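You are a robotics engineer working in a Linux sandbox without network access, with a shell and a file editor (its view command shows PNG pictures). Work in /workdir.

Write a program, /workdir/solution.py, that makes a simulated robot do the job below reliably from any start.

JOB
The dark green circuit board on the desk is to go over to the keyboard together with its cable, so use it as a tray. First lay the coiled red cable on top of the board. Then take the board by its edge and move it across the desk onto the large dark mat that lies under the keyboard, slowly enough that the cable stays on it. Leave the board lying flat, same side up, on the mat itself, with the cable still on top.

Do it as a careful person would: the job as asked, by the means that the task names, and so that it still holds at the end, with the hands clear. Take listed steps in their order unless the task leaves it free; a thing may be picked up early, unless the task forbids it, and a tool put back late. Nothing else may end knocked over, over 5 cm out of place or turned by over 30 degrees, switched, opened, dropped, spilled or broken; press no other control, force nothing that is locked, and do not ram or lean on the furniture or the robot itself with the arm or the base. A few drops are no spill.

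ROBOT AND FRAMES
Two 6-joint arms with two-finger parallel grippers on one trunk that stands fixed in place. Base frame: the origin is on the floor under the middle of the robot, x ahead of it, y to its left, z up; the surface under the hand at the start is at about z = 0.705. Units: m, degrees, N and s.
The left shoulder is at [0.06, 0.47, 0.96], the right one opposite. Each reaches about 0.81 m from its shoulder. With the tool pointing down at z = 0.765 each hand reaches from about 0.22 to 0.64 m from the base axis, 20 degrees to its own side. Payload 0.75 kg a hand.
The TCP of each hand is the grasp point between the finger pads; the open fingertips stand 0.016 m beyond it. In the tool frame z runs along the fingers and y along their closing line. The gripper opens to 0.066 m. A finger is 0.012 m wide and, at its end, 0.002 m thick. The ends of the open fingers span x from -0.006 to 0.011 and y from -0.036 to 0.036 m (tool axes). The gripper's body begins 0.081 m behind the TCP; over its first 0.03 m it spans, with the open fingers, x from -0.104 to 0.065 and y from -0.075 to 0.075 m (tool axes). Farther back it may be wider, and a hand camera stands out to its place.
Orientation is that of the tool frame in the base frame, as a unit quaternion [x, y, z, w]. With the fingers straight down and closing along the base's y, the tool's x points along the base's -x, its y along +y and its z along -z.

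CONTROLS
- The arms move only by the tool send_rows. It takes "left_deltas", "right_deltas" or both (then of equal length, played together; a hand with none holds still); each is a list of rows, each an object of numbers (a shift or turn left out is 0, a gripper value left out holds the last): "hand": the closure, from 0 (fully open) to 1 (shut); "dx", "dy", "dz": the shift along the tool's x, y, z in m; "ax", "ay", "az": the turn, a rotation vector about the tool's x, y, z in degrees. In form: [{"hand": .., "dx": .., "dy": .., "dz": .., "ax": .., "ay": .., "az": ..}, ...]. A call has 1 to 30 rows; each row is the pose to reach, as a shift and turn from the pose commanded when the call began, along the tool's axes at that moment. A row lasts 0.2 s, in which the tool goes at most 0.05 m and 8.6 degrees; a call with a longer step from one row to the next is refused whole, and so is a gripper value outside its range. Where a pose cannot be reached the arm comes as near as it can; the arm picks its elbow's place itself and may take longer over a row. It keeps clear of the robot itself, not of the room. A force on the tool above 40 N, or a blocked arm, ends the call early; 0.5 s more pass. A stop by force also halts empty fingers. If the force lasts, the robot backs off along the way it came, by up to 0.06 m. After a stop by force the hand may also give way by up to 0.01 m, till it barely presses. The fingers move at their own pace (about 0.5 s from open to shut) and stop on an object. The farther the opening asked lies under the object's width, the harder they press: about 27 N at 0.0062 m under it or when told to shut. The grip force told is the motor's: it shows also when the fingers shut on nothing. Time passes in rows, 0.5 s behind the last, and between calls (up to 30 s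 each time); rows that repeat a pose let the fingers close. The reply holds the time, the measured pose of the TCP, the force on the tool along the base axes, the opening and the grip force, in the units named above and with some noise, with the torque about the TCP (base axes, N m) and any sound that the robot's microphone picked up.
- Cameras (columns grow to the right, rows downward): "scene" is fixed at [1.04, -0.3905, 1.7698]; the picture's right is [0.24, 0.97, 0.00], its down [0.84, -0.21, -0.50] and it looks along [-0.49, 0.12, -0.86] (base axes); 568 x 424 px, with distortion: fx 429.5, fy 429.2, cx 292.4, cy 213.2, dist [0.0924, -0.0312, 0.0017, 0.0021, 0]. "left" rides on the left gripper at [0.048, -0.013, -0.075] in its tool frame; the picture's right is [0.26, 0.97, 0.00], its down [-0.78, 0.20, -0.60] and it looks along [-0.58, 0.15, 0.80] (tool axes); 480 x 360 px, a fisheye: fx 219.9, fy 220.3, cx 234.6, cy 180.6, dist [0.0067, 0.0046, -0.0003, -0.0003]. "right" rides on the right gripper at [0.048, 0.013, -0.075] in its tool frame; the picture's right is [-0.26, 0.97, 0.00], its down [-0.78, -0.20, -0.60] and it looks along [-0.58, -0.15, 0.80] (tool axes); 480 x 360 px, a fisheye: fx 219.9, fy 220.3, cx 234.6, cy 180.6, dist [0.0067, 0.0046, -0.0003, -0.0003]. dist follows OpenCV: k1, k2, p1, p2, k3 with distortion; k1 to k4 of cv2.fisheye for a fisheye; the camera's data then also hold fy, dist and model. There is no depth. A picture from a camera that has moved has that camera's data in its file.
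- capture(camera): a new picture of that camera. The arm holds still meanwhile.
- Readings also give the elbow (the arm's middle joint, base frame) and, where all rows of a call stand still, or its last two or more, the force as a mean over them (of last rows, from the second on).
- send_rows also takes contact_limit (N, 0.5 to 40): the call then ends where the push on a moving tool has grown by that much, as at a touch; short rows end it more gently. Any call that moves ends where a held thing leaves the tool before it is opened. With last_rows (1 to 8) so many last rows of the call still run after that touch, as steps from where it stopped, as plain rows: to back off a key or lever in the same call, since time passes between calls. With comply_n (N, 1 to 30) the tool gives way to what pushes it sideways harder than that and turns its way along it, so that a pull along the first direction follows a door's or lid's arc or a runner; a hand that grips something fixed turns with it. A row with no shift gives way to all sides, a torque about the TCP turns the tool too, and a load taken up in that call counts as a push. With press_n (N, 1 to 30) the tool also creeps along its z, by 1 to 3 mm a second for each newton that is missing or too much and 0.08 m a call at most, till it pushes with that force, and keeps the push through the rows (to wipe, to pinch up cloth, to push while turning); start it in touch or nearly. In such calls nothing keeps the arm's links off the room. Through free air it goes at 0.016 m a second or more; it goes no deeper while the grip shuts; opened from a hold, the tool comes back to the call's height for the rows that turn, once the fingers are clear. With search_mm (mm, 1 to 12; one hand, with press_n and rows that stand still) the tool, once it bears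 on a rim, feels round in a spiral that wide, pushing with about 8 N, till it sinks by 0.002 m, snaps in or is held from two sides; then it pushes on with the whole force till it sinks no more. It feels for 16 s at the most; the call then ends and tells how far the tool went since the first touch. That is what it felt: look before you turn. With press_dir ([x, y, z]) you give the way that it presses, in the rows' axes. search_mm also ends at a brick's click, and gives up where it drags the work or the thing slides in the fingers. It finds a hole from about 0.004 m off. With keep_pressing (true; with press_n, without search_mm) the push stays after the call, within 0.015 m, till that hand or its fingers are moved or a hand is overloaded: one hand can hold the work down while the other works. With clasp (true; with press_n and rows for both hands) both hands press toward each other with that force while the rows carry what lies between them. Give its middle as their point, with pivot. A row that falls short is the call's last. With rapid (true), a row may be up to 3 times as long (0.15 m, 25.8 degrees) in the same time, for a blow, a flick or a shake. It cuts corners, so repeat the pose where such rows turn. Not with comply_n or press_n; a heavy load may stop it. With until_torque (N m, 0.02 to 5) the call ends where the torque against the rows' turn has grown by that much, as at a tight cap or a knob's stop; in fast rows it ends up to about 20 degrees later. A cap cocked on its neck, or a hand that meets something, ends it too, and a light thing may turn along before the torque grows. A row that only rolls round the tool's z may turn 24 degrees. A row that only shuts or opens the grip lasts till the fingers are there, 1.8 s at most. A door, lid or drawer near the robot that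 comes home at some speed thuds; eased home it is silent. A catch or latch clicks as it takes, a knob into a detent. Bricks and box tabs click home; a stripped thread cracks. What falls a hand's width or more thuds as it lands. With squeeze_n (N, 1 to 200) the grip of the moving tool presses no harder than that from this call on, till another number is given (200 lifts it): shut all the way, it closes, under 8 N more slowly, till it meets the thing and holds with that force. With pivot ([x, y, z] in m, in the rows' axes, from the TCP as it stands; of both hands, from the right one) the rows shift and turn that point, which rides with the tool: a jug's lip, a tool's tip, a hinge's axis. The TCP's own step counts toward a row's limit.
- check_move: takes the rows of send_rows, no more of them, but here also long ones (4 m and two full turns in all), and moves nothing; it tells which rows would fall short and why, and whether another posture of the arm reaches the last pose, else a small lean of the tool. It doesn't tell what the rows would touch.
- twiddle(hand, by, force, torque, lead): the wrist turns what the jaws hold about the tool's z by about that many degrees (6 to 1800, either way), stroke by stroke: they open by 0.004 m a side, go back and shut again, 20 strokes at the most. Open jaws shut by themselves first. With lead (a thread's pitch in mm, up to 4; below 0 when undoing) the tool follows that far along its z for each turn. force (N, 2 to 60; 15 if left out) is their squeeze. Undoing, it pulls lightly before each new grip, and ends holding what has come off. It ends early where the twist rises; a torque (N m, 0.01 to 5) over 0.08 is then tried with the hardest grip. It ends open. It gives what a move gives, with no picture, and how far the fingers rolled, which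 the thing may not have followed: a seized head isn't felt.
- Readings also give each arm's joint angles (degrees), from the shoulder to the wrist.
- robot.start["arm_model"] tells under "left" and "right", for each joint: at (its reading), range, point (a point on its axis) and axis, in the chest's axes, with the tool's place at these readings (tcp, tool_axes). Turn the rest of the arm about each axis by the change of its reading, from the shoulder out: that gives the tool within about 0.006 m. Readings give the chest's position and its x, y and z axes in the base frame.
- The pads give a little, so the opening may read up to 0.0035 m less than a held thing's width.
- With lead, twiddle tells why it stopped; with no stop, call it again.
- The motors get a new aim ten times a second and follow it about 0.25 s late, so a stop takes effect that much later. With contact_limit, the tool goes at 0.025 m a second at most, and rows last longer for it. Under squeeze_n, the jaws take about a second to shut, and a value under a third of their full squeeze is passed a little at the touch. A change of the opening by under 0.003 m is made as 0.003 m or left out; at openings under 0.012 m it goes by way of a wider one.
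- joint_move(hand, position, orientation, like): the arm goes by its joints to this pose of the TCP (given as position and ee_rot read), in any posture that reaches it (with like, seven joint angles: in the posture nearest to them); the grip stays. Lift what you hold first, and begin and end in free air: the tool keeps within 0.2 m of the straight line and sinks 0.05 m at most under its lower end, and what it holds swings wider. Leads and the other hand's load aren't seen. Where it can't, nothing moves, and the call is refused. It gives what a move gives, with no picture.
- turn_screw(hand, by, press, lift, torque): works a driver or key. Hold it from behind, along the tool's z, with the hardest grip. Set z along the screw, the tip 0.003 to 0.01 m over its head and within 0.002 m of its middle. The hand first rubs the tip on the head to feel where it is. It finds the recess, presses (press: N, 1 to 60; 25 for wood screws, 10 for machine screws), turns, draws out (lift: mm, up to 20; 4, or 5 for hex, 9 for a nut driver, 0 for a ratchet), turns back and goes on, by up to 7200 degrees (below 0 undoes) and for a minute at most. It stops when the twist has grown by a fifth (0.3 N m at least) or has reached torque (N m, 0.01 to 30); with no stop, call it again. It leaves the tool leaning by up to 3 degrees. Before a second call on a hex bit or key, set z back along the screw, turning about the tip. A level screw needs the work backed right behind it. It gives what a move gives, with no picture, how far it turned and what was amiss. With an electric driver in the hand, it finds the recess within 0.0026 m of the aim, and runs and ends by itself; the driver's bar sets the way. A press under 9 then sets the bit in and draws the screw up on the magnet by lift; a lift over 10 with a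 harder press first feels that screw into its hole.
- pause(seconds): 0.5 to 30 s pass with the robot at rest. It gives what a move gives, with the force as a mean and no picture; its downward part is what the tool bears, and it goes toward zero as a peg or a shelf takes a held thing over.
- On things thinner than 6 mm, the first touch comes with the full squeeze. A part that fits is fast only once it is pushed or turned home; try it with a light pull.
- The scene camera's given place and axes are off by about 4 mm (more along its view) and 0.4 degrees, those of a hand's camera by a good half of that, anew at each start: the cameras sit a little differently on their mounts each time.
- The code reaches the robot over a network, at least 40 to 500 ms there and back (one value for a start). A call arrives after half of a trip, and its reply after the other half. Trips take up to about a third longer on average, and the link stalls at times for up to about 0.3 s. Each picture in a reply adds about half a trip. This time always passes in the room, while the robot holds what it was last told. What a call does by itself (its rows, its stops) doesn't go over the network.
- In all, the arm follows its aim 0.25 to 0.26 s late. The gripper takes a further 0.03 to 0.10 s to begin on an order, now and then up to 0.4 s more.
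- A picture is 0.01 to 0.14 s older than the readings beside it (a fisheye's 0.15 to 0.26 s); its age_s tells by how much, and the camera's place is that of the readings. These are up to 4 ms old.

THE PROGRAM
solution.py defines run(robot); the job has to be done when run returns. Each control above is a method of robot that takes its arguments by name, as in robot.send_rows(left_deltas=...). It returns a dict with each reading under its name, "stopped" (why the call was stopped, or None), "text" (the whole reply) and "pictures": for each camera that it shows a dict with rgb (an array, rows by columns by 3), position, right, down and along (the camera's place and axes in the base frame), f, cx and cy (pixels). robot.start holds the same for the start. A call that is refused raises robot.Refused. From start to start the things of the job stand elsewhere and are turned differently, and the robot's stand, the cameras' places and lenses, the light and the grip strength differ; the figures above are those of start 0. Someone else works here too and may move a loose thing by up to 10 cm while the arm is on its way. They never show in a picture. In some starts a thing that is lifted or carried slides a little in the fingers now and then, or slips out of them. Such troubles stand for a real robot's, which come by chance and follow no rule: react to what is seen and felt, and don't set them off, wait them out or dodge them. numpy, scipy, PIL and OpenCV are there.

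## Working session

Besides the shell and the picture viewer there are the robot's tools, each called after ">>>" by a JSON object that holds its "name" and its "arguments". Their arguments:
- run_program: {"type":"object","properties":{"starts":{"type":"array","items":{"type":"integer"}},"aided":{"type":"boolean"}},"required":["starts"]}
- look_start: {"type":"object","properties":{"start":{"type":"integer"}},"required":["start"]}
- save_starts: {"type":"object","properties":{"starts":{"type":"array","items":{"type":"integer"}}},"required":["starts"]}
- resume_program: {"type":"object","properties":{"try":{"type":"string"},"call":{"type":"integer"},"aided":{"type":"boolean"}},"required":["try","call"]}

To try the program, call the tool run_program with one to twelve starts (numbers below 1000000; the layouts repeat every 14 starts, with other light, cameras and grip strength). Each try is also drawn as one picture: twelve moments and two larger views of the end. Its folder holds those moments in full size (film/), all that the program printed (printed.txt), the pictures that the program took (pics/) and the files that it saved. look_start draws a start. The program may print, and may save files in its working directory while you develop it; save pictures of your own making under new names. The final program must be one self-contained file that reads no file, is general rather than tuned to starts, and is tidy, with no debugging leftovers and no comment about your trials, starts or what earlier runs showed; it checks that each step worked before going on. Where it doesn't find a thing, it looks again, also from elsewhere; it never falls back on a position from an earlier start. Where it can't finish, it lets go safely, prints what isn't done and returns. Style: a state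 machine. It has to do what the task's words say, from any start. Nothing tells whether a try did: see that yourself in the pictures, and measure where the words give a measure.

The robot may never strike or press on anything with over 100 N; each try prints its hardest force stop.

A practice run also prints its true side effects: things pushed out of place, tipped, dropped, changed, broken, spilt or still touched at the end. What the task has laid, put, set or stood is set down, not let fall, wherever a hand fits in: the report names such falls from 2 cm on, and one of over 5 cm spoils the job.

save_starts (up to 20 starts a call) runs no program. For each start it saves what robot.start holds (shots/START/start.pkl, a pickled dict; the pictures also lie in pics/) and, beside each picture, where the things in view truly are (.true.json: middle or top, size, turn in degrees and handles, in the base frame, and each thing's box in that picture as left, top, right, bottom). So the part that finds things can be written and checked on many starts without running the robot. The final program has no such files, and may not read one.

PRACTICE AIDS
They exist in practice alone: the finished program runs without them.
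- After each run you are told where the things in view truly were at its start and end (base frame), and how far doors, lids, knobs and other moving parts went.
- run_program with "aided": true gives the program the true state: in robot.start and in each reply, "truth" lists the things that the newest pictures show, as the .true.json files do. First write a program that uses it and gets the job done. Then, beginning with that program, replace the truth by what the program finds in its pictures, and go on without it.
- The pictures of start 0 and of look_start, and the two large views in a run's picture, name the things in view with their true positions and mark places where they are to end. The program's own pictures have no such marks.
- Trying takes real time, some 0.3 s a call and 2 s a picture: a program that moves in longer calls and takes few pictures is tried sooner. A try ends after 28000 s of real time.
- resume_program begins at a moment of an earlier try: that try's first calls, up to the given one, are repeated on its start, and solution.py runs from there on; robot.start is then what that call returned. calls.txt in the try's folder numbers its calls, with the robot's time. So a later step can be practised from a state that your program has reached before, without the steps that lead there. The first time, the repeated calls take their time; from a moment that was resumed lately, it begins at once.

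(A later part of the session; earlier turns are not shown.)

```bash
cd /workdir && cat src/e_plan.py && cat src/d_arm.py
```

```text
# ---------------------------------------------------------------- planning

CABLE_GAP = 28 * MM
BRACKET_GAP = 14 * MM
CARRY_HEIGHT = 13 * MM
CABLE_HOVER = 30 * MM
LEANS = np.radians([0, -10, 10, -20, 20, -30])

# Places for the cable in the board's frame: clear of the bracket and of the tall parts.
CABLE_SEATS = [(0.0, Pose.level(0, 10 * MM, 5 * MM, -np.pi / 2)),
               (1.5, Pose.level(0, -28 * MM, 5 * MM, np.pi / 2))]


def pinch(point, depth, gap, yaw, lean, roll=0.0):
    """The hand with its lowest fingertip at the point's height and its jaws round the point."""
    R = hand_down(yaw, lean, roll)
    dip = TIP_HALF_WIDTH * abs(np.sin(lean)) + gap / 2 * abs(np.sin(roll))
    middle = point + Z * (dip - depth * R[2, 2])
    return Pose(middle - R @ (TIP - Z * depth), R)


def cable_grips():
    """(cost, hand in the cable's frame): across the coil's wall, away from strap and leads."""
    for angle, flip, lean in itertools.product(np.radians(range(65, 201, 15)), (0, np.pi), LEANS):
        point = np.array([COIL_RADIUS * np.cos(angle), COIL_RADIUS * np.sin(angle), 2 * MM])
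        cost = ((angle - 1.4) / 1.5) ** 2 + (lean / 0.2) ** 2
        yield cost, pinch(point, 3 * MM, CABLE_GAP, angle - np.pi / 2 + flip, lean)


def bracket_grips(rolls=(0,), offsets=(0,)):
    """(cost, hand in the board's frame): across the bracket along the board's edge."""
    for flip, lean, roll, offset in itertools.product((0, np.pi), LEANS, np.radians(rolls), offsets):
        cost = (lean / 0.25) ** 2 + (roll / 0.2) ** 2 + (offset / 0.03) ** 2
        point = np.array([offset, BRACKET_Y, 3.5 * MM])
        yield cost, pinch(point, 6 * MM, BRACKET_GAP, flip, lean, roll)


def lies_on(cable, board):
    """Whether the cable lies well within the board and leaves the bracket free."""
    cable = board.inverse() * cable
    plugs = cable.at(X * PLUG_REACH)
    return (abs(cable.p[0]) < 30 * MM and -50 * MM < cable.p[1] < 30 * MM
            and abs(plugs[0]) < BOARD_HALF[0] and -BOARD_HALF[1] - 0.01 < plugs[1] < 68 * MM)


class Planner:
    """Chooses the arm, the grip and the way for each of the two things."""

    def __init__(self, arms, desk_map):
        self.arms, self.map = arms, desk_map

    def strain(self, arm, hand):
        """How awkward a pose is for the arm; infinite where it is ruled out."""
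        reach, _, twist = arm.posture(hand)
        if reach > FULL_REACH or abs(twist) > 2.8:
            return np.inf
        room = self.map.headroom(hand)
        if room < -5 * MM:
            return np.inf
        return ((max(0, reach - EASY_REACH) / 0.02) ** 2 + (twist / 2) ** 2
                + (max(0, 0.03 - room) / 0.012) ** 2)

    def holds(self, arm, thing, grips):
        """(cost, grip) for those of the grips that the arm can take on the thing."""
        rated = [(cost + self.strain(arm, thing * grip), grip) for cost, grip in grips]
        return [hold for hold in rated if hold[0] < np.inf]

    def passable(self, arm, hands):
        above = hands[0].raised(TRAVEL_HEIGHT - hands[0].p[2])
        return (all(self.strain(arm, hand) < np.inf for hand in hands)
                and arm.can_follow([above] + arm.line(above, hands[0]) + hands[1:]))

    def cable_way(self, cable, board):
        """(arm, grip, seat on the board) for bringing the cable over."""
        options = []
        for arm in self.arms:
            for cost, grip in self.holds(arm, cable, cable_grips()):
                outer_finger = (cable * grip).at(TIP) * 1.8 - cable.p * 0.8
                spare = (abs(board.inverse().at(outer_finger)[:2]) - BOARD_HALF).max()
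                cost += 3 * (abs(spare) < 0.015) + 2 * arm.parked
                for seat_cost, seat in CABLE_SEATS:
                    strain = self.strain(arm, board * seat * grip)
                    options.append((cost + seat_cost + strain, arm, grip, seat))
        for cost, arm, grip, seat in sorted(options, key=lambda option: option[0])[:40]:
            start, end = (cable * grip).raised(CABLE_HOVER), (board * seat * grip).raised(CABLE_HOVER)
            if cost < np.inf and self.passable(arm, [start] + arm.line(start, end)):
                return arm, grip, seat
        raise Setback("no arm reaches both the cable and the board")

    def places(self, desk, step, area):
        for xy in Grid(area, step).places().reshape(-1, 2):
            for yaw in np.radians(range(0, 360, 15)):
                yield Pose.level(*xy, desk, yaw)

    def mat_places(self, desk):
        """(cost, pose) of the best places on the free mat."""
        front, side = self.map.corner
        room = np.minimum(self.map.mat_depth, self.map.keyboard_distance)
        rated = []
        for board in self.places(desk + MAT_THICKNESS, 0.01, (front, front + 0.4, side - 0.35, side)):
            if room[tuple(self.map.grid.index(board.p[:2]).astype(int).clip(
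                    0, np.subtract(room.shape, 1)))] > BOARD_HALF[0] + 0.01:
                margin = min(self.map.grid.read(room, outline(board)).min(),
                             self.map.front_margin(board))
                if margin > 0.012:
                    rated.append(((max(0, 0.03 - margin) / 0.006) ** 2, board))
        return sorted(rated, key=lambda place: place[0])[:400]

    def relay_places(self, desk, taker):
        """(cost, pose) of places on the way from which the other arm can take the board on."""
        front = self.map.corner[0]
        grips, rated = list(bracket_grips()), []
        for board in self.places(desk + MAT_THICKNESS / 2, 0.025,
                                 (front + 0.08, front + 0.18, -0.1, 0.175)):
            if self.map.front_margin(board) > 0.015 and self.map.keyboard_margin(board) > 0.02:
                holds = self.holds(taker, board, grips)
                if holds:
                    cost = min(cost for cost, _ in holds) + (not self.map.off_mat(board))
                    rated.append((cost, board))
        return sorted(rated, key=lambda place: place[0])[:400]

    @staticmethod
    def swing(arm, start, end):
        return sum(arm.posture(end)[1:]) - sum(arm.posture(start)[1:])

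    @staticmethod
    def route(start, end, swing, turning):
        """Slow steps of the board; it turns only over the given share of the way."""
        knots = [(0, 0), (turning[0], 0), (turning[1], 1), (1, 1)]
        length, route = np.linalg.norm(end.p - start.p), [start]
        for before, after in zip(knots, knots[1:]):
            shift, turned = np.subtract(after, before)
            rows = int(np.ceil((shift * length + turned * abs(swing) * BRACKET_Y) / (10 * MM)))
            rows = max(rows, int(np.ceil(turned * abs(swing) / 0.07)))
            for along, round_ in np.linspace(before, after, rows + 1)[1:]:
                route.append(Pose.level(*(start.p + along * (end.p - start.p)),
                                        start.yaw + round_ * swing))
        return route

    def carry_way(self, arm, board, places):
        """(cost, arm, grip, route) of the best way for this arm to one of the places."""
        options = []
        for hold_cost, grip in self.holds(arm, board, bracket_grips()):
            for place_cost, place in places:
                cost = hold_cost + place_cost + self.strain(arm, place * grip)
                if cost < np.inf:
                    swing = self.swing(arm, board * grip, place * grip)
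                    options.append((cost + (swing / 2.5) ** 2, grip, place, swing))
        least_room = min(self.map.keyboard_margin(board), 0.01)
        for cost, grip, place, swing in sorted(options, key=lambda option: option[0])[:300:3]:
            for turning in ((0.2, 0.75), (0.0, 0.6), (0.45, 0.85), (0.0, 1.0)):
                route = self.route(board, place, swing, turning)
                if (min(map(self.map.keyboard_margin, route)) >= least_room - MM
                        and self.passable(arm, [step * grip for step in route])):
                    return cost, arm, grip, route
        return None

    def slide_way(self, arm, board):
        """A way to draw a far board nearer, with a slanted grip that doesn't lift it."""
        toward = np.array([self.map.corner[0] + 0.15, np.clip(board.p[1], 0.15, 0.3), board.p[2]])
        shift = toward - board.p
        place = Pose(board.p + shift * min(1.0, 0.14 / np.linalg.norm(shift)), board.R)
        route = self.route(board, place, 0.0, (0.0, 1.0))
        grips = bracket_grips(rolls=range(-35, 36, 5), offsets=np.array([-45, -22, 0, 22, 45]) * MM)
        for cost, grip in sorted(self.holds(arm, board, grips), key=lambda hold: hold[0])[:40]:
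            if self.passable(arm, [step * grip for step in route]):
                return cost, arm, grip, route
        return None

    def board_way(self, board, desk):
        """(arm, grip, route, lift) for the board's next leg toward the mat."""
        left, right = self.arms
        places = self.mat_places(desk)
        if not places:
            raise Setback("no free place is seen on the mat")
        ways = [way for way in (self.carry_way(arm, board, places) for arm in self.arms) if way]
        if not any(arm is right or cost < 6 for cost, arm, _, _ in ways):
            relay = self.carry_way(left, board, self.relay_places(desk, right))
            if relay:
                ways.append((relay[0] + 4, *relay[1:]))
        if ways:
            return (*min(ways, key=lambda way: way[0])[1:], CARRY_HEIGHT)
        way = self.slide_way(left, board)
        if way is None:
            raise Setback("no arm reaches the board's bracket")
        return (*way[1:], 0.0)


# ---------------------------------------------------------------- the arms

class Setback(Exception):
    """A step did not work out."""


class Arm:
    """One arm, moved in true poses: joint offsets and joint friction are made up for."""

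    JOINTS = [0, 1, 3, 4, 5, 6]
    SAG = np.radians([0, -0.42, 0, 0, 0, 0])
    FRICTION = np.radians([0.15, 0.92, 0.33, 0.1, 0.22, 0.25])
    DEAD_BAND = np.radians(0.06)

    def __init__(self, robot, name):
        self.robot, self.name = robot, name
        model = robot.start["arm_model"][name]
        chest = Pose(robot.start["chest position"], np.transpose(robot.start["chest axes"]))
        self.zero = np.radians(model["at"])[self.JOINTS]
        self.limits = np.radians(model["range"])[self.JOINTS]
        self.pivots = chest.at(model["point"])[self.JOINTS]
        self.axes = (model["axis"] @ chest.R.T)[self.JOINTS]
        self.axes /= np.linalg.norm(self.axes, axis=1, keepdims=True)
        tool_axes = Rotation.from_matrix(np.transpose(model["tool_axes"])).as_matrix()
        self.tool = chest * Pose(model["tcp"], tool_axes)
        self.shoulder = self.pivots[1]
        self.mount = self.tool.inverse() * camera_pose(robot.start["pictures"][name])
        self.errors = np.zeros(12)
        self.lead = np.array([self.SAG - self.FRICTION, self.SAG + self.FRICTION])
        self.parked = self.aim_lost = False
        self.take_readings(robot.start)
        self.aim, self.command = self.read_pose, self.joints

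    def forward(self, joints, with_jacobian=False):
        R, shift = np.eye(3), np.zeros(3)
        axes, pivots = np.empty((2, 6, 3))
        for k, angle in enumerate(joints - self.zero):
            axes[k], pivots[k] = R @ self.axes[k], R @ self.pivots[k] + shift
            R = R @ turn(self.axes[k] * angle)
            shift = pivots[k] - R @ self.pivots[k]
        hand = Pose(shift, R) * self.tool
        if with_jacobian:
            return hand, np.vstack([np.cross(axes, hand.p - pivots).T, axes.T])
        return hand

    def inverse(self, goal, joints):
        """The joint angles near the given ones that reach the goal, or None."""
        for _ in range(15):
            hand, jacobian = self.forward(joints, with_jacobian=True)
            error = np.r_[goal.p - hand.p, turn_vector(goal.R @ hand.R.T)]
            if abs(error).max() < 2e-5:
                return joints
            step = np.linalg.solve(jacobian.T @ jacobian + 1e-7 * np.eye(6), jacobian.T @ error)
            joints = joints + step / max(1.0, abs(step).max() / 0.3)
        return None

    def joints_at(self, read_pose):
        joints = self.inverse(read_pose, self.joints)
        return self.joints if joints is None else joints

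    def take_readings(self, reply):
        self.read_pose = Pose(reply[self.name + "_position"],
                              Rotation.from_quat(reply[self.name + "_ee_rot"]).as_matrix())
        self.joints = np.radians(reply[self.name + "_joint angles"])[self.JOINTS]
        self.joints = self.joints_at(self.read_pose)
        self.gap = reply[self.name + "_finger_gap"]

    @property
    def true_joints(self):
        return self.joints + self.errors[:6]

    @property
    def hand(self):
        return self.forward(self.true_joints)

    def camera(self, joints, errors):
        return self.forward(joints + errors[:6]).nudged(errors[6:]) * self.mount

    def view(self, picture):
        """The picture as a View, and the joint readings at which it was taken."""
        read_hand = camera_pose(picture) * self.mount.inverse()
        joints = self.joints_at(read_hand)
        view = View(picture, self.camera(joints, self.errors))
        view.hide_fingers(self.forward(joints + self.errors[:6]), self.gap)
        return view, joints

    def look(self):
        return self.view(self.robot.capture(camera=self.name)["pictures"][self.name])

    def posture(self, hand):
        """The wrist's distance and bearing from the shoulder, and the hand's twist."""
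        wrist = hand.p - WRIST_LENGTH * hand.R[:, 2] - self.shoulder
        return np.sqrt(wrist @ wrist), heading(wrist), wrap(hand.yaw - heading(wrist))

    def line(self, start, goal, stride=25 * MM):
        """Poses, one for each row, on the straight way from start to goal."""
        swing = sum(self.posture(goal)[1:]) - sum(self.posture(start)[1:])
        rest = np.linalg.norm(turn_vector(turn(-Z * swing) @ goal.R @ start.R.T))
        rows = int(max(np.linalg.norm(goal.p - start.p) / stride, (abs(swing) + rest) / 0.087)) + 1
        return [between(start, goal, swing, row / rows) for row in range(1, rows + 1)]

    def solve(self, poses, joints):
        """The joint angles along the poses, or None if the arm can't follow them."""
        path = []
        for pose in poses:
            before, joints = joints, self.inverse(pose, joints)
            if (joints is None or abs(joints - before).max() > 0.45
                    or (joints < self.limits[:, 0] + 0.1).any()
                    or (joints > self.limits[:, 1] - 0.1).any()):
                return None
            path.append(joints)
        return path

    def can_follow(self, poses):
        return self.solve(self.line(self.hand, poses[0]) + poses[1:], self.true_joints) is not None

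    def send(self, aims, gap=None):
        rows = []
        for aim in aims:
            step = self.aim.step_to(aim)
            row = dict(zip(("dx", "dy", "dz", "ax", "ay", "az"),
                           map(float, np.r_[step[:3], np.degrees(step[3:])])))
            if gap is not None:
                row["hand"] = float(np.clip(1 - gap / FULL_GAP, 0, 1))
            rows.append(row)
        reply = self.robot.send_rows(**{self.name + "_deltas": rows})
        self.take_readings(reply)
        self.aim = aims[-1]
        if reply["stopped"]:
            self.aim, self.command, self.aim_lost = self.read_pose, self.joints, True
            raise Setback(f"the {self.name} arm was stopped: {reply['stopped']}")

    def follow(self, poses, gap=None, free=True):
        """Pass through the poses; in free air, learn how far each joint trails its command."""
        path = self.solve(poses, self.true_joints)
        if path is None:
            raise Setback(f"the {self.name} arm can't reach that far")
        self.parked = False
        reached, command, rising = self.joints, self.command, np.full(6, -1)
        commands = []
        for wanted in path - self.errors[:6]:
            moving = abs(wanted - reached) > self.DEAD_BAND
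            rising = np.where(moving, wanted > reached, rising)
            before, command = command, np.where(moving, wanted + self.lead[rising, range(6)], command)
            reached = np.where(moving, wanted, reached)
            shift, turned = np.linalg.norm(
                self.forward(before).step_to(self.forward(command)).reshape(2, 3), axis=1)
            rows = int(max(shift / ROW_SHIFT, turned / ROW_TURN)) + 1
            commands += list(np.linspace(before, command, rows + 1)[1:])
        commands += [command] * 2
        for part in np.array_split(commands, -(-len(commands) // 30)):
            self.send([self.forward(joints) for joints in part], gap)
            self.command = part[-1]
        if free:
            self.learn(reached - self.joints, rising)

    def learn(self, lag, rising):
        """Put the joints' lag down to friction or, after a stop, to a wrong idea of the aim."""
        if self.aim_lost:
            self.command = self.command - lag
            self.aim, self.aim_lost = self.forward(self.command), False
            return
        for k in np.flatnonzero(rising >= 0):
            usual = self.SAG[k] + self.FRICTION[k] * (2 * rising[k] - 1)
            lead = self.lead[rising[k], k] + 0.6 * lag[k]
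            self.lead[rising[k], k] = np.clip(lead, usual - 0.018, usual + 0.018)

    def move(self, goal, gap=None, stride=25 * MM, free=True):
        self.follow(self.line(self.hand, goal, stride), gap, free)

    def miss(self, goal):
        """How far the fingertips are from where the goal has them."""
        return self.hand.at(TIP) - goal.at(TIP)

    def hover(self, goal, gap):
        """Come to rest right over the place of a grip."""
        for _ in range(4):
            self.move(goal, gap, stride=8 * MM)
            if np.linalg.norm(self.miss(goal)[:2]) < 3 * MM:
                return

    def descend(self, goal):
        """Lower the fingers all the way to the goal, unless they land on something."""
        for _ in range(3):
            self.move(goal, stride=6 * MM)
            if not 1.2 * MM < self.miss(goal)[2] < 7 * MM:
                return

    def set_gap(self, gap):
        self.send([self.aim] * 3, gap)

    def rise(self, height):
        """Straight up to at least that height."""
        hand = self.hand
        if hand.p[2] < height - 0.01:
            self.move(hand.raised(height - hand.p[2]), stride=15 * MM)

    def looking_at(self, point, distance, twist=0.0, tilt=0.0):
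        """A pose within easy reach that points the hand at a place on the desk."""
        bearing = heading(point - self.shoulder)
        for tilt in np.arange(tilt, 0.9, 0.05):
            R = turn(Z * bearing) @ turn(-Y * tilt) @ hand_down(twist)
            hand = Pose(point - distance * R[:, 2], R)
            hand = hand.raised(max(0.0, TRAVEL_HEIGHT - hand.p[2]))
            if self.posture(hand)[0] < EASY_REACH + 0.015:
                break
        return hand


class Estimator:
    """A Kalman filter over the arms' errors, the desk's height and the board's pose."""

    ARM_SPREAD = np.r_[np.radians([1, 1, 1.2, 3, 3, 3]), [2 * MM] * 3, np.radians([0.25] * 3)]
    SIGHTING_SPREAD = np.r_[[0.5 * MM] * 3, np.radians([0.15] * 3)]
    DESK, BOARD = 24, slice(25, 31)

    def __init__(self, arms):
        self.slots = {arm: slice(12 * k, 12 * k + 12) for k, arm in enumerate(arms)}
        self.mean = np.r_[np.zeros(24), DESK_HEIGHT, np.zeros(6)]
        self.covariance = np.diag(np.r_[self.ARM_SPREAD, self.ARM_SPREAD, 3 * MM, np.ones(6)] ** 2)
        self.board_known = False

    @property
    def desk(self):
        return self.mean[self.DESK]

    def board(self, state):
        x, y, lift, roll, pitch, yaw = state[self.BOARD]
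        return Pose((x, y, state[self.DESK] + lift), turn(Z * yaw) @ turn((roll, pitch, 0)))

    def forget_board(self):
        self.board_known = False

    def sight(self, arm, joints, seen, information, on_wood):
        """Take in a sighting of the board; gives its pose, or None if it doesn't lie flat."""
        in_camera = arm.camera(joints, arm.errors).inverse() * seen
        noise = np.linalg.inv(information + np.eye(6)) + np.diag(self.SIGHTING_SPREAD ** 2)

        def misfit(state):
            camera = arm.camera(joints, state[self.slots[arm]])
            return in_camera.step_to(camera.inverse() * self.board(state))

        if not (self.board_known and self.correct(self.mean, self.covariance, misfit, noise)):
            lift, tilt = (0.0, 0.001) if on_wood else (MAT_THICKNESS / 2, 0.01)
            mean, covariance = self.mean.copy(), self.covariance.copy()
            mean[self.BOARD] = (*seen.p[:2], lift, 0, 0, seen.yaw)
            covariance[self.BOARD] = covariance[:, self.BOARD] = 0
            covariance[self.BOARD, self.BOARD] = np.diag([0.3, 0.3, lift + 1e-4, tilt, tilt, 1]) ** 2
            self.board_known = self.correct(mean, covariance, misfit, noise)
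        return self.board(self.mean) if self.board_known else None

    def correct(self, prior, covariance, misfit, noise):
        state = prior
        for _ in range(3):
            error = misfit(state)
            slopes = np.transpose([misfit(state + step) - error
                                   for step in 1e-6 * np.eye(len(state))]) / 1e-6
            surprise = error + slopes @ (prior - state)
            weight = np.linalg.inv(slopes @ covariance @ slopes.T + noise)
            gain = covariance @ slopes.T @ weight
            state = prior - gain @ surprise
        if surprise @ weight @ surprise > 35:
            return False
        covariance = covariance - gain @ slopes @ covariance
        self.mean, self.covariance = state, (covariance + covariance.T) / 2
        for arm, slot in self.slots.items():
            arm.errors = state[slot]
        return True
```

```bash
cd /workdir && cat src/a_geometry.py src/b_vision.py
```

```text
"""Lay the coiled cable on the circuit board, then carry the board onto the desk mat.

The board is held by the upright metal bracket along its short edge. Its small bright
parts serve as landmarks: they give its pose and calibrate the arms and their cameras.
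"""
import itertools

import cv2
import numpy as np
from scipy import ndimage
from scipy.optimize import least_squares
from scipy.spatial.transform import Rotation

MM = 0.001
X, Y, Z = np.eye(3)

# The workplace. A handlebar overhangs the desk's left end; its place is given from the
# mat's front left corner.
DESK_HEIGHT = 0.705
WORK_AREA = (0.16, 0.82, -0.50, 0.66)
MAT_THICKNESS = 2 * MM
KEY_HEIGHT = 22 * MM
KEYBOARD_RIM, PALM_REST = 24 * MM, 30 * MM
HANDLEBAR_END = np.array([0.28, 0.465, 0.12])
HANDLEBAR_RADIUS = 20 * MM
DECK_FRONT, DECK_TOP = 0.175, 0.835
TRAVEL_HEIGHT = 0.885

# The board's frame: origin under its middle, y toward the bracket, z up.
BOARD_HALF = np.array([62, 83]) * MM
BOARD_RIM = np.array([(x, y, 0) for x in np.linspace(-1, 1, 5) for y in np.linspace(-1, 1, 7)
                      if max(abs(x), abs(y)) == 1]) * (*BOARD_HALF, 0)
BRACKET_Y = 82.2 * MM
BRACKET_HEIGHT = 18 * MM
SPECK_HEIGHT = 2.6 * MM
SPECKS = np.array([
    (5.3, 54.3), (-11.4, 53.2), (6.3, 48.1), (-49.2, 42.6), (-33.5, 41.0), (8.8, 34.0),
    (-30.4, 32.4), (-32.8, 22.5), (16.8, 13.4), (-48.2, 12.4), (-45.4, 10.0), (26.2, 5.9),
    (33.2, 5.0), (37.5, -8.1), (-22.1, -13.5), (-27.7, -16.4), (27.2, -17.8), (41.3, -18.2),
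    (44.9, -23.4), (-45.0, -32.5), (4.0, -33.1), (53.6, -35.4), (-11.6, -41.6), (14.6, -41.9),
    (45.5, -42.0), (39.5, -43.4), (40.7, -49.1), (8.4, -49.5), (-49.3, -50.0), (-25.9, -53.3),
    (27.2, -72.0), (16.9, -63.1)]) * MM
CAPACITORS = np.array([(-36, 60.5), (-24, 64.5), (0, 64.5), (12, 60.5), (36, 60.5),
                       (48, 64.5)]) * MM
CONNECTORS = np.array([(-19, -76, 21, -68), (-40, 44, -19, 53)]) * MM

# The cable's frame: origin under the middle of its coil, x toward the plugs, z up.
COIL_RADIUS = 28.5 * MM
COIL_MID_HEIGHT = 5.5 * MM
PLUG_REACH = 78 * MM

# The hand, in the tool frame.
FULL_GAP = 66 * MM
ROW_SHIFT, ROW_TURN = 45 * MM, np.radians(8)
WRIST_LENGTH = 0.2
EASY_REACH, FULL_REACH = 0.54, 0.592
TIP = np.array([4, 0, 16]) * MM
TIP_HALF_WIDTH = 6 * MM
FINGER_HULL = np.array([
    (14, -2, 19), (14, 5, 19), (-7, -2, 17), (-7, 5, 17), (18, -2, -30), (23, 30, -28),
    (26, 46, -40), (26, 46, -70), (22, -2, -70), (-24, -2, -40), (-24, 46, -40),
    (-30, -2, -80), (-30, 46, -80)]) * MM
BODY_CORNERS = np.array(list(itertools.product((-104, 65), (-75, 75), (-81,)))) * MM
HAND_POINTS = np.array(
    list(itertools.product(np.linspace(-104, 65, 7), np.linspace(-75, 75, 5), (-81, -110, -140)))
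    + list(itertools.product((-25, 25), (-65, 0, 65), (-45,))) + [(0, -35, 16), (0, 35, 16)]) * MM


# ---------------------------------------------------------------- geometry

def turn(vector):
    """Rotation matrix of a rotation vector in radians."""
    return cv2.Rodrigues(np.asarray(vector, float))[0]


def turn_vector(matrix):
    return Rotation.from_matrix(matrix).as_rotvec()


def wrap(angle):
    return (angle + np.pi) % (2 * np.pi) - np.pi


def heading(vector):
    return np.arctan2(vector[1], vector[0])


class Pose:
    """A place p and axes R."""

    def __init__(self, p=(0, 0, 0), R=np.eye(3)):
        self.p, self.R = np.array(p, float), np.array(R, float)

    @staticmethod
    def level(x, y, z, yaw):
        return Pose((x, y, z), turn(Z * yaw))

    def __mul__(self, other):
        return Pose(self.at(other.p), self.R @ other.R)

    def at(self, points):
        return np.asarray(points) @ self.R.T + self.p

    def inverse(self):
        return Pose(-self.R.T @ self.p, self.R.T)

    def raised(self, height):
        return Pose(self.p + Z * height, self.R)

    def nudged(self, step):
        """The pose after a shift and turn along its own axes."""
        return self * Pose(step[:3], turn(step[3:]))

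    def step_to(self, other):
        relative = self.inverse() * other
        return np.r_[relative.p, turn_vector(relative.R)]

    @property
    def yaw(self):
        """The turn about the vertical, for upright things and for hands pointing down."""
        (a, b), (c, d) = self.R[:2, :2]
        return np.arctan2(c - b, a + d) if self.R[2, 2] > 0 else np.arctan2(-c - b, d - a)

    @property
    def tilt(self):
        return np.arccos(min(1.0, abs(self.R[2, 2])))


def hand_down(yaw, lean=0.0, roll=0.0):
    """Tool axes with the fingers down; lean is about their closing line, roll across it."""
    return turn(Z * yaw) @ np.diag([-1.0, 1.0, -1.0]) @ turn(Y * lean) @ turn(X * roll)


def between(start, goal, swing, share):
    """The pose part of the way from start to goal, swinging about the vertical by swing."""
    rest = turn_vector(turn(-Z * swing) @ goal.R @ start.R.T)
    return Pose(start.p + share * (goal.p - start.p),
                turn(Z * swing * share) @ turn(rest * share) @ start.R)


class Grid:
    """A raster on the plane z = 0 of a frame; rows run along x and columns along y."""

    def __init__(self, area, cell, frame=Pose()):
        self.cell, self.frame = cell, frame
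        self.corner = np.array(area[::2])
        self.shape = tuple(int(round(n)) + 1 for n in (np.array(area[1::2]) - self.corner) / cell)

    def place(self, index):
        return self.corner + np.asarray(index) * self.cell

    def index(self, xy):
        return (np.asarray(xy) - self.corner) / self.cell

    def places(self):
        return self.place(np.moveaxis(np.indices(self.shape), 0, -1))

    def points(self, xy=None):
        """Places on the grid, or else all of its cells, as points in the base frame."""
        xy = self.places() if xy is None else xy
        return xy @ self.frame.R[:, :2].T + self.frame.p

    def read(self, raster, xy):
        return ndimage.map_coordinates(raster, np.moveaxis(self.index(xy), -1, 0), order=1)


def square(centre, half):
    return (centre[0] - half, centre[0] + half, centre[1] - half, centre[1] + half)


# ---------------------------------------------------------------- pictures

def camera_pose(picture):
    axes = np.stack([picture[name] for name in ("right", "down", "along")], axis=1)
    return Pose(picture["position"], Rotation.from_matrix(axes).as_matrix())


class View:
    """A picture with the pose of its camera and the mask of its usable pixels."""

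    def __init__(self, picture, camera):
        self.picture, self.camera = picture, camera
        self.rgb = picture["rgb"].astype(np.float32)
        self.fisheye = picture.get("model") == "fisheye"
        height, width = self.rgb.shape[:2]
        self.usable = np.full((height, width), 0 if self.fisheye else 1, np.uint8)
        if self.fisheye:
            cv2.circle(self.usable, (width // 2, height // 2), int(0.48 * width), 1, -1)

    def hide_fingers(self, hand, gap):
        for side in (1, -1):
            hull = self.pixels(hand.at((FINGER_HULL + Y * gap / 2) * (1, side, 1)))
            cv2.fillConvexPoly(self.usable, cv2.convexHull(hull.astype(np.int32)), 0)

    def pixels(self, points):
        x, y, z = np.moveaxis(self.camera.inverse().at(points), -1, 0)
        lens, k = self.picture, self.picture["dist"]
        if self.fisheye:
            radius = np.hypot(x, y) + 1e-12
            angle = np.arctan2(radius, z)
            scale = angle * np.polyval([k[3], k[2], k[1], k[0], 1], angle ** 2) / radius
            u, v = x * scale, y * scale
        else:
            x, y = x / np.maximum(z, 0.01), y / np.maximum(z, 0.01)
            r2 = np.minimum(x * x + y * y, 1.5)
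            scale = np.polyval([k[4], k[1], k[0], 1], r2)
            u = x * scale + 2 * k[2] * x * y + k[3] * (r2 + 2 * x * x)
            v = y * scale + k[2] * (r2 + 2 * y * y) + 2 * k[3] * x * y
        return np.stack([lens["f"] * u + lens["cx"], lens["fy"] * v + lens["cy"]], axis=-1)

    def flatten(self, grid):
        """The picture as it lies on the grid, and which cells it shows."""
        pixels = self.pixels(grid.points()).astype(np.float32)
        pixels_per_cell = self.picture["f"] * grid.cell / abs(self.camera.p[2] - grid.frame.p[2])
        rgb = blur(self.rgb, 0.35 * pixels_per_cell) if pixels_per_cell > 1.3 else self.rgb
        flat = cv2.remap(rgb, pixels, None, cv2.INTER_CUBIC, borderMode=cv2.BORDER_REPLICATE)
        return flat.clip(0, 255), cv2.remap(self.usable, pixels, None, cv2.INTER_NEAREST) > 0


def blur(raster, sigma):
    return cv2.GaussianBlur(np.asarray(raster, np.float32), (0, 0), sigma)


def median(raster, size):
    return cv2.medianBlur(raster.clip(0, 255).astype(np.uint8), size).astype(np.float32)


def disc(radius):
    return cv2.getStructuringElement(cv2.MORPH_ELLIPSE, (2 * radius + 1, 2 * radius + 1))


def correlate(raster, kernel):
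    return cv2.filter2D(np.asarray(raster, np.float32), -1, np.asarray(kernel, np.float32),
                        borderType=cv2.BORDER_CONSTANT)


def summits(raster, peaks):
    """The places of a raster's peaks to a fraction of a cell."""
    def beside(shift):
        return np.transpose([raster[tuple((peaks + shift * axis).T)] for axis in np.eye(2, dtype=int)])

    return peaks + 0.5 * (beside(-1) - beside(1)) / (beside(-1) - 2 * beside(0) + beside(1) - 1e-6)


def tints(rgb):
    """Warmth (red against blue) and redness (high on red, low on wood and on grey)."""
    red, green, blue = np.moveaxis(np.log(rgb + 8), -1, 0)
    return red - blue, red - 2 * green + blue


def woodiness(rgb):
    warmth, redness = tints(rgb)
    return np.clip((warmth - 0.05) / 0.25, 0, 1) * np.clip((0.5 - redness) / 0.15, 0, 1)


# ---------------------------------------------------------------- finding the board

def board_stencils(yaw, cell):
    """Rasters of the board's inside, the band round it and its bright parts."""
    half = cell * int(0.125 / cell)
    x, y = np.moveaxis(Grid(square((0, 0), half), cell / 3).places() @ turn(Z * yaw)[:2, :2], -1, 0)
    outside = np.maximum(abs(x) - BOARD_HALF[0], abs(y) - BOARD_HALF[1])
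    bright = np.zeros(x.shape, np.float32)
    for x0, y0, x1, y1 in CONNECTORS:
        bright += (x0 < x) & (x < x1) & (y0 < y) & (y < y1)
    for spots, radius in ((CAPACITORS, 3 * MM), (SPECKS, 1.3 * MM)):
        for spot in spots:
            bright += (x - spot[0]) ** 2 + (y - spot[1]) ** 2 < radius ** 2
    layers = (outside < -4 * MM, (2 * MM < outside) & (outside < 18 * MM), blur(bright, 3))
    return [blur(layer, 1.2)[::3, ::3] for layer in layers]


STENCIL_CELL = 3 * MM
STENCILS = [(yaw, board_stencils(yaw, STENCIL_CELL)) for yaw in np.radians(range(0, 360, 6))]


def board_candidates(view, desk, area=WORK_AREA, count=4):
    """Likely (score, pose) of the board, by its outline on wood and its bright parts."""
    grid = Grid(area, STENCIL_CELL, Pose(Z * (desk + 4 * MM)))
    rgb, seen = view.flatten(grid)
    wood = (woodiness(rgb) - 0.5) * seen
    bright = (rgb[..., 1] - median(rgb[..., 1], 9)).clip(0, 60) * seen * (wood < 0.3)
    bright = blur(bright, 0.7)
    best, best_yaw = np.full(grid.shape, -1.0), np.zeros(grid.shape)
    for yaw, (inside, band, parts) in STENCILS:
        size = inside.sum()
        parts = (parts - (parts * inside).sum() / size) * inside
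        spread = correlate(bright ** 2, inside) - correlate(bright, inside) ** 2 / size
        pattern = correlate(bright, parts) / np.sqrt((spread.clip(0) + size) * (parts ** 2).sum())
        score = pattern + 0.5 * correlate(wood, band / band.sum() - inside / size)
        best_yaw[score > best] = yaw
        best = np.maximum(best, score)
    peaks = np.argwhere(best == ndimage.maximum_filter(best, 9))
    peaks = sorted(map(tuple, peaks), key=lambda peak: -best[peak])[:count]
    return [(best[peak], Pose.level(*grid.place(peak), desk, best_yaw[peak])) for peak in peaks]


def bright_specks(view, board):
    """Small bright spots in the board's plane: their grid, their places and the cells seen."""
    grid = Grid((-0.08, 0.08, -0.1, 0.085), 0.5 * MM, board * Pose(Z * SPECK_HEIGHT))
    rgb, seen = view.flatten(grid)
    response = blur(rgb[..., 1], 1.8) - blur(rgb[..., 1], 4)
    bare = (median(255 * woodiness(rgb), 21) < 128) & (blur(tints(rgb)[1], 2) < 0.3)
    peaks = (response == ndimage.maximum_filter(response, 7)) & (response > 2) & seen & bare
    peaks[[0, -1]] = peaks[:, [0, -1]] = False
    strongest = np.sort(response[peaks])[::-1]
    if len(strongest) > 15:
        peaks &= response > 0.3 * strongest[15]
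    return grid, grid.place(summits(response, np.argwhere(peaks))), (seen & bare).astype(np.float32)


def align_specks(grid, found):
    """The model's specks, turned, scaled and shifted a little to cover the found ones."""
    empty = np.ones(grid.shape, bool)
    empty[tuple(grid.index(found).round().astype(int).T)] = False
    reach = 28
    near = np.exp(-(ndimage.distance_transform_edt(empty) * grid.cell / (2 * MM)) ** 2)
    near = np.pad(near, reach)
    best, aligned = -1.0, SPECKS
    for yaw, scale in itertools.product(np.radians(np.arange(-9, 9.1, 1.5)), (0.95, 1.0, 1.05)):
        model = scale * SPECKS @ turn(Z * yaw)[:2, :2].T
        votes = sum(near[i:i + 2 * reach + 1, j:j + 2 * reach + 1]
                    for i, j in grid.index(model).round().astype(int))
        if votes.max() > best:
            shift = np.array(np.unravel_index(votes.argmax(), votes.shape)) - reach
            best, aligned = votes.max(), model + shift * grid.cell
    return aligned


def fit_pose(view, guess, landmarks, pixels, tilt_spread):
    """(pose, misfit, information) near the guess that puts the landmarks on the pixels."""
    stay = 1 / np.array([0.05, 0.05, 0.01, tilt_spread, tilt_spread, 0.3])

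    def misfit(step):
        errors = view.pixels(guess.nudged(step).at(landmarks)) - pixels
        return np.r_[errors.ravel() / 0.25, step * stay]

    fit = least_squares(misfit, np.zeros(6), loss="soft_l1", x_scale=0.01)
    return guess.nudged(fit.x), np.median(abs(fit.fun[:-6])), fit.jac[:-6].T @ fit.jac[:-6]


def fit_board(view, board):
    """The board's pose near the given one and its information matrix, or None."""
    landmarks = np.c_[SPECKS, np.full(len(SPECKS), SPECK_HEIGHT)]
    for attempt, gate in enumerate(np.array([3, 2.5, 1.8, 1.3]) * MM):
        grid, found, seen = bright_specks(view, board)
        if len(found) < 8:
            return None
        expected = SPECKS if attempt else align_specks(grid, found)
        distances = np.linalg.norm(expected[:, None] - found[None], axis=2)
        nearest = distances.argmin(axis=1)
        mutual = distances.argmin(axis=0)[nearest] == np.arange(len(SPECKS))
        matched = mutual & (distances.min(axis=1) < gate)
        if matched.sum() < 7:
            return None
        pixels = view.pixels(grid.points(found[nearest[matched]]))
        board, misfit, information = fit_pose(view, board, landmarks[matched], pixels, 0.06)
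    visible = (grid.read(seen, SPECKS) > 0.5).sum()
    if matched.sum() < max(9, 0.5 * visible) or misfit > 1.4:
        return None
    return board, information


class BoardFace:
    """The board's face as one picture showed it, to follow it where few landmarks show."""

    PATCH, REACH = 12, 18

    def __init__(self, view, board):
        grid, self.detail, seen = self.fine_detail(view, board)
        x, y = np.moveaxis(grid.places(), -1, 0)
        seen &= (abs(x) < BOARD_HALF[0] - 2 * MM) & (-BOARD_HALF[1] < y) & (y < BRACKET_Y)
        whole = cv2.erode(seen.astype(np.uint8), disc(self.PATCH - 3))
        corners = cv2.goodFeaturesToTrack(self.detail, 70, 0.01, 9, mask=whole, blockSize=9)
        self.corners = [] if corners is None else corners[:, 0, ::-1].astype(int)

    @staticmethod
    def fine_detail(view, board):
        grid = Grid((-0.08, 0.08, -0.1, 0.1), 0.5 * MM, board * Pose(Z * SPECK_HEIGHT))
        rgb, seen = view.flatten(grid)
        seen &= blur(tints(rgb)[1], 2) < 0.3
        light = np.log(rgb[..., 1] + 8) * seen
        detail = blur(light, 1) / blur(seen, 1).clip(0.01) - blur(light, 6) / blur(seen, 6).clip(0.01)
        return grid, detail * seen, seen

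    def matches(self, detail):
        """Pairs of cells: where a patch of the face lay, and where it lies in the detail."""
        size, reach = self.PATCH, self.PATCH + self.REACH
        for i, j in self.corners:
            score = cv2.matchTemplate(detail[i - reach:i + reach + 1, j - reach:j + reach + 1],
                                      self.detail[i - size:i + size + 1, j - size:j + size + 1],
                                      cv2.TM_CCOEFF_NORMED)
            peak = np.array(np.unravel_index(score.argmax(), score.shape))
            if score.max() > 0.6 and abs(peak - self.REACH).max() < self.REACH:
                yield (i, j), summits(score, peak[None])[0] + (i, j) - self.REACH

    def track(self, view, board):
        """The board's pose near the given one and of the same tilt, or None."""
        for _ in range(3):
            grid, detail, _ = self.fine_detail(view, board)
            pairs = grid.place(np.reshape(list(self.matches(detail)), (-1, 2, 2)))
            if len(pairs) < 7:
                return None
            _, agree = cv2.estimateAffine2D(pairs[:, 0] / MM, pairs[:, 1] / MM,
                                            ransacReprojThreshold=0.8)
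            before, after = pairs[agree.ravel() > 0].transpose(1, 0, 2)
            if len(before) < max(7, 0.4 * len(pairs)):
                return None
            landmarks = np.c_[before, np.full(len(before), SPECK_HEIGHT)]
            pixels = view.pixels(grid.points(after))
            board, misfit, _ = fit_pose(view, board, landmarks, pixels, 1e-5)
        return board if misfit < 4 else None


# ---------------------------------------------------------------- finding the cable

def find_cable(view, support, area=WORK_AREA):
    """(contrast, pose) of the red coil lying at the height support, or None."""
    grid = Grid(area, 2 * MM, Pose(Z * (support + COIL_MID_HEIGHT)))
    rgb, seen = view.flatten(grid)
    red = tints(rgb)[1].clip(0.1, 0.7) * seen
    radius = np.linalg.norm(Grid(square((0, 0), 50 * MM), grid.cell).places(), axis=2)
    wall = abs(radius - COIL_RADIUS) < 4 * MM
    beside = (abs(radius - COIL_RADIUS) > 8 * MM) & (radius < 48 * MM)
    shown = correlate(seen, wall / wall.sum())
    contrast = (correlate(red, wall / wall.sum()) / shown.clip(0.45)
                - correlate(red, beside) / correlate(seen, beside).clip(1)) * (shown > 0.3)
    if contrast.max() < 0.1:
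        return None
    centre = grid.place(np.unravel_index(contrast.argmax(), grid.shape))

    grid = Grid(square(centre, 0.1), MM, grid.frame)
    rgb, seen = view.flatten(grid)
    red = np.clip((tints(rgb)[1] - 0.25) / 0.25, 0, 1) * seen
    angles = np.radians(range(0, 360, 5))
    spokes = np.c_[np.cos(angles), np.sin(angles)]
    radii = COIL_RADIUS + np.arange(-9, 10) * MM
    for _ in range(4):
        rays = centre + spokes[:, None] * radii[:, None]
        profile = grid.read(red, rays)
        clear = grid.read(seen.astype(np.float32), rays).min(axis=1) > 0.5
        width = profile.sum(axis=1)
        good = clear & (width > 1.5) & (width > 0.6 * np.percentile(width, 85))
        if good.sum() < 15:
            return None
        bulge = (profile[good] @ radii) / width[good] - COIL_RADIUS
        terms = np.c_[spokes[good], np.ones(good.sum())]
        centre = centre + np.linalg.solve(terms.T @ terms + np.diag([0.1, 0.1, 2]),
                                          terms.T @ bulge)[:2]
    plugs = grid.read(red, centre + spokes[:, None] * (np.arange(42, 70) * MM)[:, None]).sum(axis=1)
    side = spokes[ndimage.uniform_filter1d(plugs, 9, mode="wrap").argmax()]
    plugs = (plugs * (spokes @ side > 0.7)).clip(0, 10)
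    yaw = heading(plugs @ spokes)
    return contrast.max(), Pose.level(*centre, support, yaw)
```

```bash
cd /workdir && cat src/c_map.py src/z_dev.py build.sh tmp/lg.sh tmp/off.py; ls runs; ls
```

```text
# ---------------------------------------------------------------- the desk and its mat

def outline(board):
    """Points round the board's edge, on the plane of the desk."""
    return board.at(BOARD_RIM)[:, :2]


def opened(mask, radius):
    return cv2.morphologyEx(mask.astype(np.uint8), cv2.MORPH_OPEN, disc(radius)) > 0


def largest_patch(mask):
    labels, count = ndimage.label(mask)
    return labels == 1 + np.bincount(labels.ravel(), minlength=2)[1:].argmax() if count else mask


def chequering(rgb, seen):
    """How much the brightness changes in two directions at once, as it does over keys."""
    dx, dy = np.gradient(blur(np.log(rgb.mean(axis=2) + 8), 1))
    dx, dy = np.array([dx, dy]) * cv2.erode(seen.astype(np.uint8), disc(2))
    xx, xy, yy = (blur(term, 5) / blur(seen, 5).clip(0.5) for term in (dx * dx, dx * dy, dy * dy))
    return np.sqrt(((xx + yy) / 2 - np.hypot((xx - yy) / 2, xy)).clip(0))


class DeskMap:
    """Where the mat lies, which part of it the keyboard covers, and where the desk ends."""

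    def __init__(self):
        self.grid = Grid(WORK_AREA, 2 * MM)
        self.warmth = np.full(self.grid.shape, np.nan)
        self.pattern = np.zeros(self.grid.shape)
        self.mat_depth = self.keyboard_distance = self.corner = None

    def update(self, views, desk, board):
        """Take in new pictures; what the board hides keeps its earlier values."""
        on_board = abs(board.inverse().at(self.grid.points())[..., :2]) < BOARD_HALF + 22 * MM
        uncovered = ~on_board.all(axis=-1)
        warmth, pattern = np.full((2, *self.grid.shape), np.nan)
        for view in views:
            rgb, seen = view.flatten(Grid(WORK_AREA, self.grid.cell, Pose(Z * desk)))
            tint = median(128 + 128 * tints(blur(rgb, 1))[0], 7) / 128 - 1
            warmth = np.fmin(warmth, np.where(seen & uncovered, tint, np.nan))
            rgb, seen = view.flatten(Grid(WORK_AREA, self.grid.cell, Pose(Z * (desk + KEY_HEIGHT))))
            pattern = np.fmax(pattern, np.where(seen & uncovered, chequering(rgb, seen), np.nan))
        self.warmth = np.where(np.isnan(warmth), self.warmth, warmth)
        self.pattern = np.where(np.isnan(pattern), self.pattern, pattern)
        return self.segment()

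    def segment(self):
        cool = largest_patch(opened(self.warmth < -0.1, 5))
        if cool.sum() * self.grid.cell ** 2 < 0.03:
            return False
        mat = opened(self.warmth < np.median(self.warmth[cool]) + 0.23, 5)
        mat = ndimage.binary_fill_holes(largest_patch(mat))
        keys = largest_patch(opened(mat & (self.pattern > 0.038), 7))
        if keys.sum() * self.grid.cell ** 2 < 0.006:
            return False
        keys |= np.roll(keys, -int(PALM_REST / self.grid.cell), axis=0)
        distance = ndimage.distance_transform_edt
        self.mat_depth = (distance(np.pad(mat, 1))[1:-1, 1:-1] - distance(~mat)) * self.grid.cell
        self.keyboard_distance = distance(~keys) * self.grid.cell - KEYBOARD_RIM
        wood = opened(self.warmth > 0.3, 5)
        border = self.grid.place(np.argwhere(mat & (distance(~wood) < 6)))
        if not len(border):
            return False
        side = np.percentile(border[:, 1], 80)
        self.corner = np.array([border[abs(border[:, 1] - side) < 0.015, 0].min(), side])
        return True

    def mat_margin(self, board):
        """How far the board stays inside the mat's edge; negative where it sticks out."""
        return self.grid.read(self.mat_depth, outline(board)).min()

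    def keyboard_margin(self, board):
        return self.grid.read(self.keyboard_distance, outline(board)).min()

    def off_mat(self, board):
        return self.grid.read(self.mat_depth, outline(board)).max() < -5 * MM

    def front_margin(self, board):
        return outline(board)[:, 0].min() - self.corner[0]

    def headroom(self, hand):
        """The room between the hand and the desk, the robot's own deck and the handlebar."""
        points = hand.at(HAND_POINTS)
        from_bar = points - np.r_[self.corner + HANDLEBAR_END[:2], DESK_HEIGHT + HANDLEBAR_END[2]]
        from_bar[:, 1] = from_bar[:, 1].clip(max=0)
        from_deck = np.maximum(points[:, 0] - DECK_FRONT, points[:, 2] - DECK_TOP)
        return min(np.sqrt((from_bar ** 2).sum(axis=1).min()) - HANDLEBAR_RADIUS, from_deck.min(),
                   hand.at(BODY_CORNERS)[:, 2].min() - DESK_HEIGHT - KEY_HEIGHT)




# ======== development only
import pickle as _pk, sys as _sys, traceback as _tb
import builtins as _bi
_L = []
def print(*a):
    t = ' '.join(map(str, a))
    with open('log.txt', 'a') as f: f.write(t + '\n')
    if not t.startswith((' ', '=')): _bi.print(t[:200])
np.set_printoptions(precision=1, suppress=True, linewidth=200)
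class _Proxy:
    def __init__(s, robot):
        s._r = robot; s.start = robot.start; s.Refused = robot.Refused; s.truth = robot.start.get('truth'); s.n = 0; s.t = 0; s.log = []
    def __getattr__(s, k):
        f = getattr(s._r, k)
        def g(**kw):
            r = f(**kw); s.n += 1
            if r.get('truth') is not None: s.truth = r['truth']
            if 'time' in r: s.t = r['time']
            if r.get('stopped'): print('   STOP', r['text'][:400])
            s.last = r
            return r
        return g
def _fmt(p): return '(%.1f %.1f %.1f yaw %.1f tilt %.1f)' % (*(p.p * 1000), np.degrees(p.yaw), np.degrees(p.tilt))
def _truth(px):
    if not px.truth: return ''
    return ' T:' + ' '.join('%s %.0f,%.0f,%.0f y%.0f t%.0f' % (t['name'][:1], *(1000 * np.array(t['centre'])), t['yaw'], t['tilt']) for t in px.truth if t['name'] in ('sound card', 'coiled cable'))
def _wrap(cls, name, after):
    f = getattr(cls, name)
    def g(self, *a, **k):
        r = f(self, *a, **k); after(self, r, *a, **k); return r
    g.__name__ = name
    setattr(cls, name, g)
def _state(name):
    f = getattr(Job, name)
    def g(self):
        print('== %s call %d t %.0f' % (name, self.robot.n, self.robot.t)); return f(self)
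    g.__name__ = name
    setattr(Job, name, g)
for _n in ('survey', 'change_arm', 'inspect', 'take_cable', 'lay_cable', 'take_board', 'move_board', 'recover', 'finish'): _state(_n)
def _fol(s, r, poses, gap=None, free=True):
    if poses[-1].p[2] < 0.8 or _V:
        h = s.hand
        print('  %3d %s to %s miss %s rot %s F %s gap %.1f' % (s.robot.n, s.name[0], _fmt(poses[-1]), s.miss(poses[-1]) * 1000, np.degrees(turn_vector(h.R @ poses[-1].R.T)), np.round(s.robot.last[s.name + '_ft_force']).astype(int), s.gap * 1000))
_V = False
_wrap(Arm, 'follow', _fol)
_wrap(Arm, 'set_gap', lambda s, r, gap: print('  %3d gap %.1f -> %.1f force %s hand %s' % (s.robot.n, gap * 1000, s.gap * 1000, s.robot.last[s.name + '_finger_force'], _fmt(s.hand))))
_wrap(Job, 'sight_board', lambda s, r, *a, **k: print('  %3d board' % s.robot.n, _L, r, s.lies_flat, s.board and _fmt(s.board), 'desk %.1f' % (s.estimator.desk * 1000), np.degrees(s.arm.errors[:6]), s.arm.errors[6:9] * 1000, _truth(s.robot)))
_wrap(Job, 'sight_cable', lambda s, r, *a, **k: print('  %3d cable' % s.robot.n, r and _fmt(r), r and ('rel ' + _fmt(s.board.inverse() * r))))
_wrap(Job, 'track_board', lambda s, r, v: print('  %3d watch' % s.robot.n, r, _L, _fmt(s.board)))
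_wrap(Job, 'board_in_hand', lambda s, r: print('  %3d inhand' % s.robot.n, r, _L, 'tip', s.grip.at(TIP) * 1000, 'board', _fmt(s.board), _truth(s.robot)))
def _map(s, r, views, desk, board):
    print('  map', r, s.corner is not None and s.corner * 1000)
    if s.mat_depth is not None:
        im = np.stack([np.nan_to_num(128 + 200 * s.warmth, nan=0)] * 3, -1).clip(0, 255)
        im[..., 1] += 70 * (s.mat_depth > 0); im[..., 2] += 90 * (s.keyboard_distance < 0) + s.pattern * 600
        _map.k = getattr(_map, 'k', 0) + 1
        cv2.imwrite('map%d.png' % _map.k, im.clip(0, 255).astype(np.uint8)[::-1, ::-1])
_wrap(DeskMap, 'update', _map)
_wrap(Planner, 'board_way', lambda s, r, board, desk: print('  way', r[0].name, 'grip', _fmt(r[1]), 'to', _fmt(r[2][-1]), 'rows', len(r[2]), 'lift', r[3], 'reach %.3f %.3f' % (r[0].posture(r[2][0] * r[1])[0], r[0].posture(r[2][-1] * r[1])[0]), 'margins %.0f %.0f' % (s.map.mat_margin(r[2][-1]) * 1000, s.map.keyboard_margin(r[2][-1]) * 1000), 'room %.0f' % (1000 * min(s.map.headroom(b * r[1]) for b in r[2]))))
_wrap(Planner, 'cable_way', lambda s, r, cable, board: print('  cable way', r[0].name, 'grip', _fmt(r[1]), 'seat', _fmt(r[2]), 'reach %.3f %.3f' % (r[0].posture(cable * r[1])[0], r[0].posture(board * r[2] * r[1])[0])))
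def run(robot):
    Job.MAX_SETBACKS = 7
    job = Job(_Proxy(robot))
    job.run()
    if job.board and job.map.corner is not None:
        print('end board', _fmt(job.board), 'margins %.0f %.0f' % (job.map.mat_margin(job.board) * 1000, job.map.keyboard_margin(job.board) * 1000))
        print('  leads', np.degrees(job.left.lead), np.degrees(job.right.lead))
_fit = fit_pose
def fit_pose(view, guess, landmarks, pixels, tilt_spread):
    r = _fit(view, guess, landmarks, pixels, tilt_spread); _L[:] = [len(landmarks), float(round(r[1], 1))]; return r
cd /workdir; cat src/[a-f]_*.py > main.py
if [ "$1" = final ]; then cp main.py solution.py; else cat main.py src/z_dev.py > solution.py; fi
python3 -c "import solution"
# usage: lg.sh run from-pattern lines
sed -n "/$2/,\$p" runs/$1/log.txt | sed 's/desk [0-9.]* \[[^]]*\] \[[^]]*\]//; s/np.float64//; s/ rot \[[^]]*\]//' | cut -c1-190 | head -$3
import pickle,json,sys,glob,types
sys.path.insert(0,'/workdir/tmp')
from show import mont
exec(open('/workdir/main.py').read())
np.set_printoptions(precision=2, suppress=True, linewidth=200)
def loadpic(f):
    p=json.load(open(f[:-4]+'.json'));p['rgb']=cv2.imread(f)[...,::-1].copy();return p
class FakeRobot:
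    Refused=RuntimeError
    def __init__(s,k): s.start=pickle.load(open(f'/workdir/shots/{k%14}/start.pkl','rb'))
import os,re
fm=lambda p:p and '(%.1f %.1f %.1f yaw %.1f tilt %.1f)' % (*(p.p * 1000), np.degrees(p.yaw), np.degrees(p.tilt))
class Run:
    """pictures of a run by call number, with the arm errors from the log"""
    def __init__(s,name):
        s.name=name;s.k=int(name.split('start')[1]);s.log=open(f'/workdir/runs/{name}/log.txt').read().split('\n')
        calls=[int(l.split()[0]) for l in open(f'/workdir/runs/{name}/calls.txt') if 'capture' in l]
        files=[f for f in sorted(glob.glob(f'/workdir/runs/{name}/pics/*.png')) if not os.path.basename(f).startswith('000')]
        s.pics=dict(zip(calls,files));s.arms={}
    def state(s,call):
        best=None
        for l in s.log:
            m=re.match(r'\s+(\d+) board .*\((\S+) (\S+) (\S+) yaw (\S+) tilt \S+\) desk (\S+) \[([^]]*)\] \[([^]]*)\]',l)
            if m and int(m[1])<=call: best=m
        m=best
        return Pose.level(*[float(m[i])/1000 for i in (2,3,4)],np.radians(float(m[5]))),float(m[6])/1000,np.r_[np.radians(np.array(m[7].split(),float)),np.array(m[8].split(),float)/1000,0,0,0]
    def view(s,call,gap=0.066,at=None):
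        f=s.pics[call];n='left' if 'left' in f else 'right'
        if n not in s.arms: s.arms[n]=Arm(FakeRobot(s.k),n)
        a=s.arms[n];a.errors=s.state(at or call)[2];a.gap=gap
        return a.view(loadpic(f))[0]
002_start0
003_start1
003_start12
003_start4
004_start0
005_start0
006_start11
006_start3
006_start5
006_start6
007_start0
008_start1
008_start2
008_start5
build.sh
main.py
pics
runs
shots
solution.py
src
start0
tmp
```

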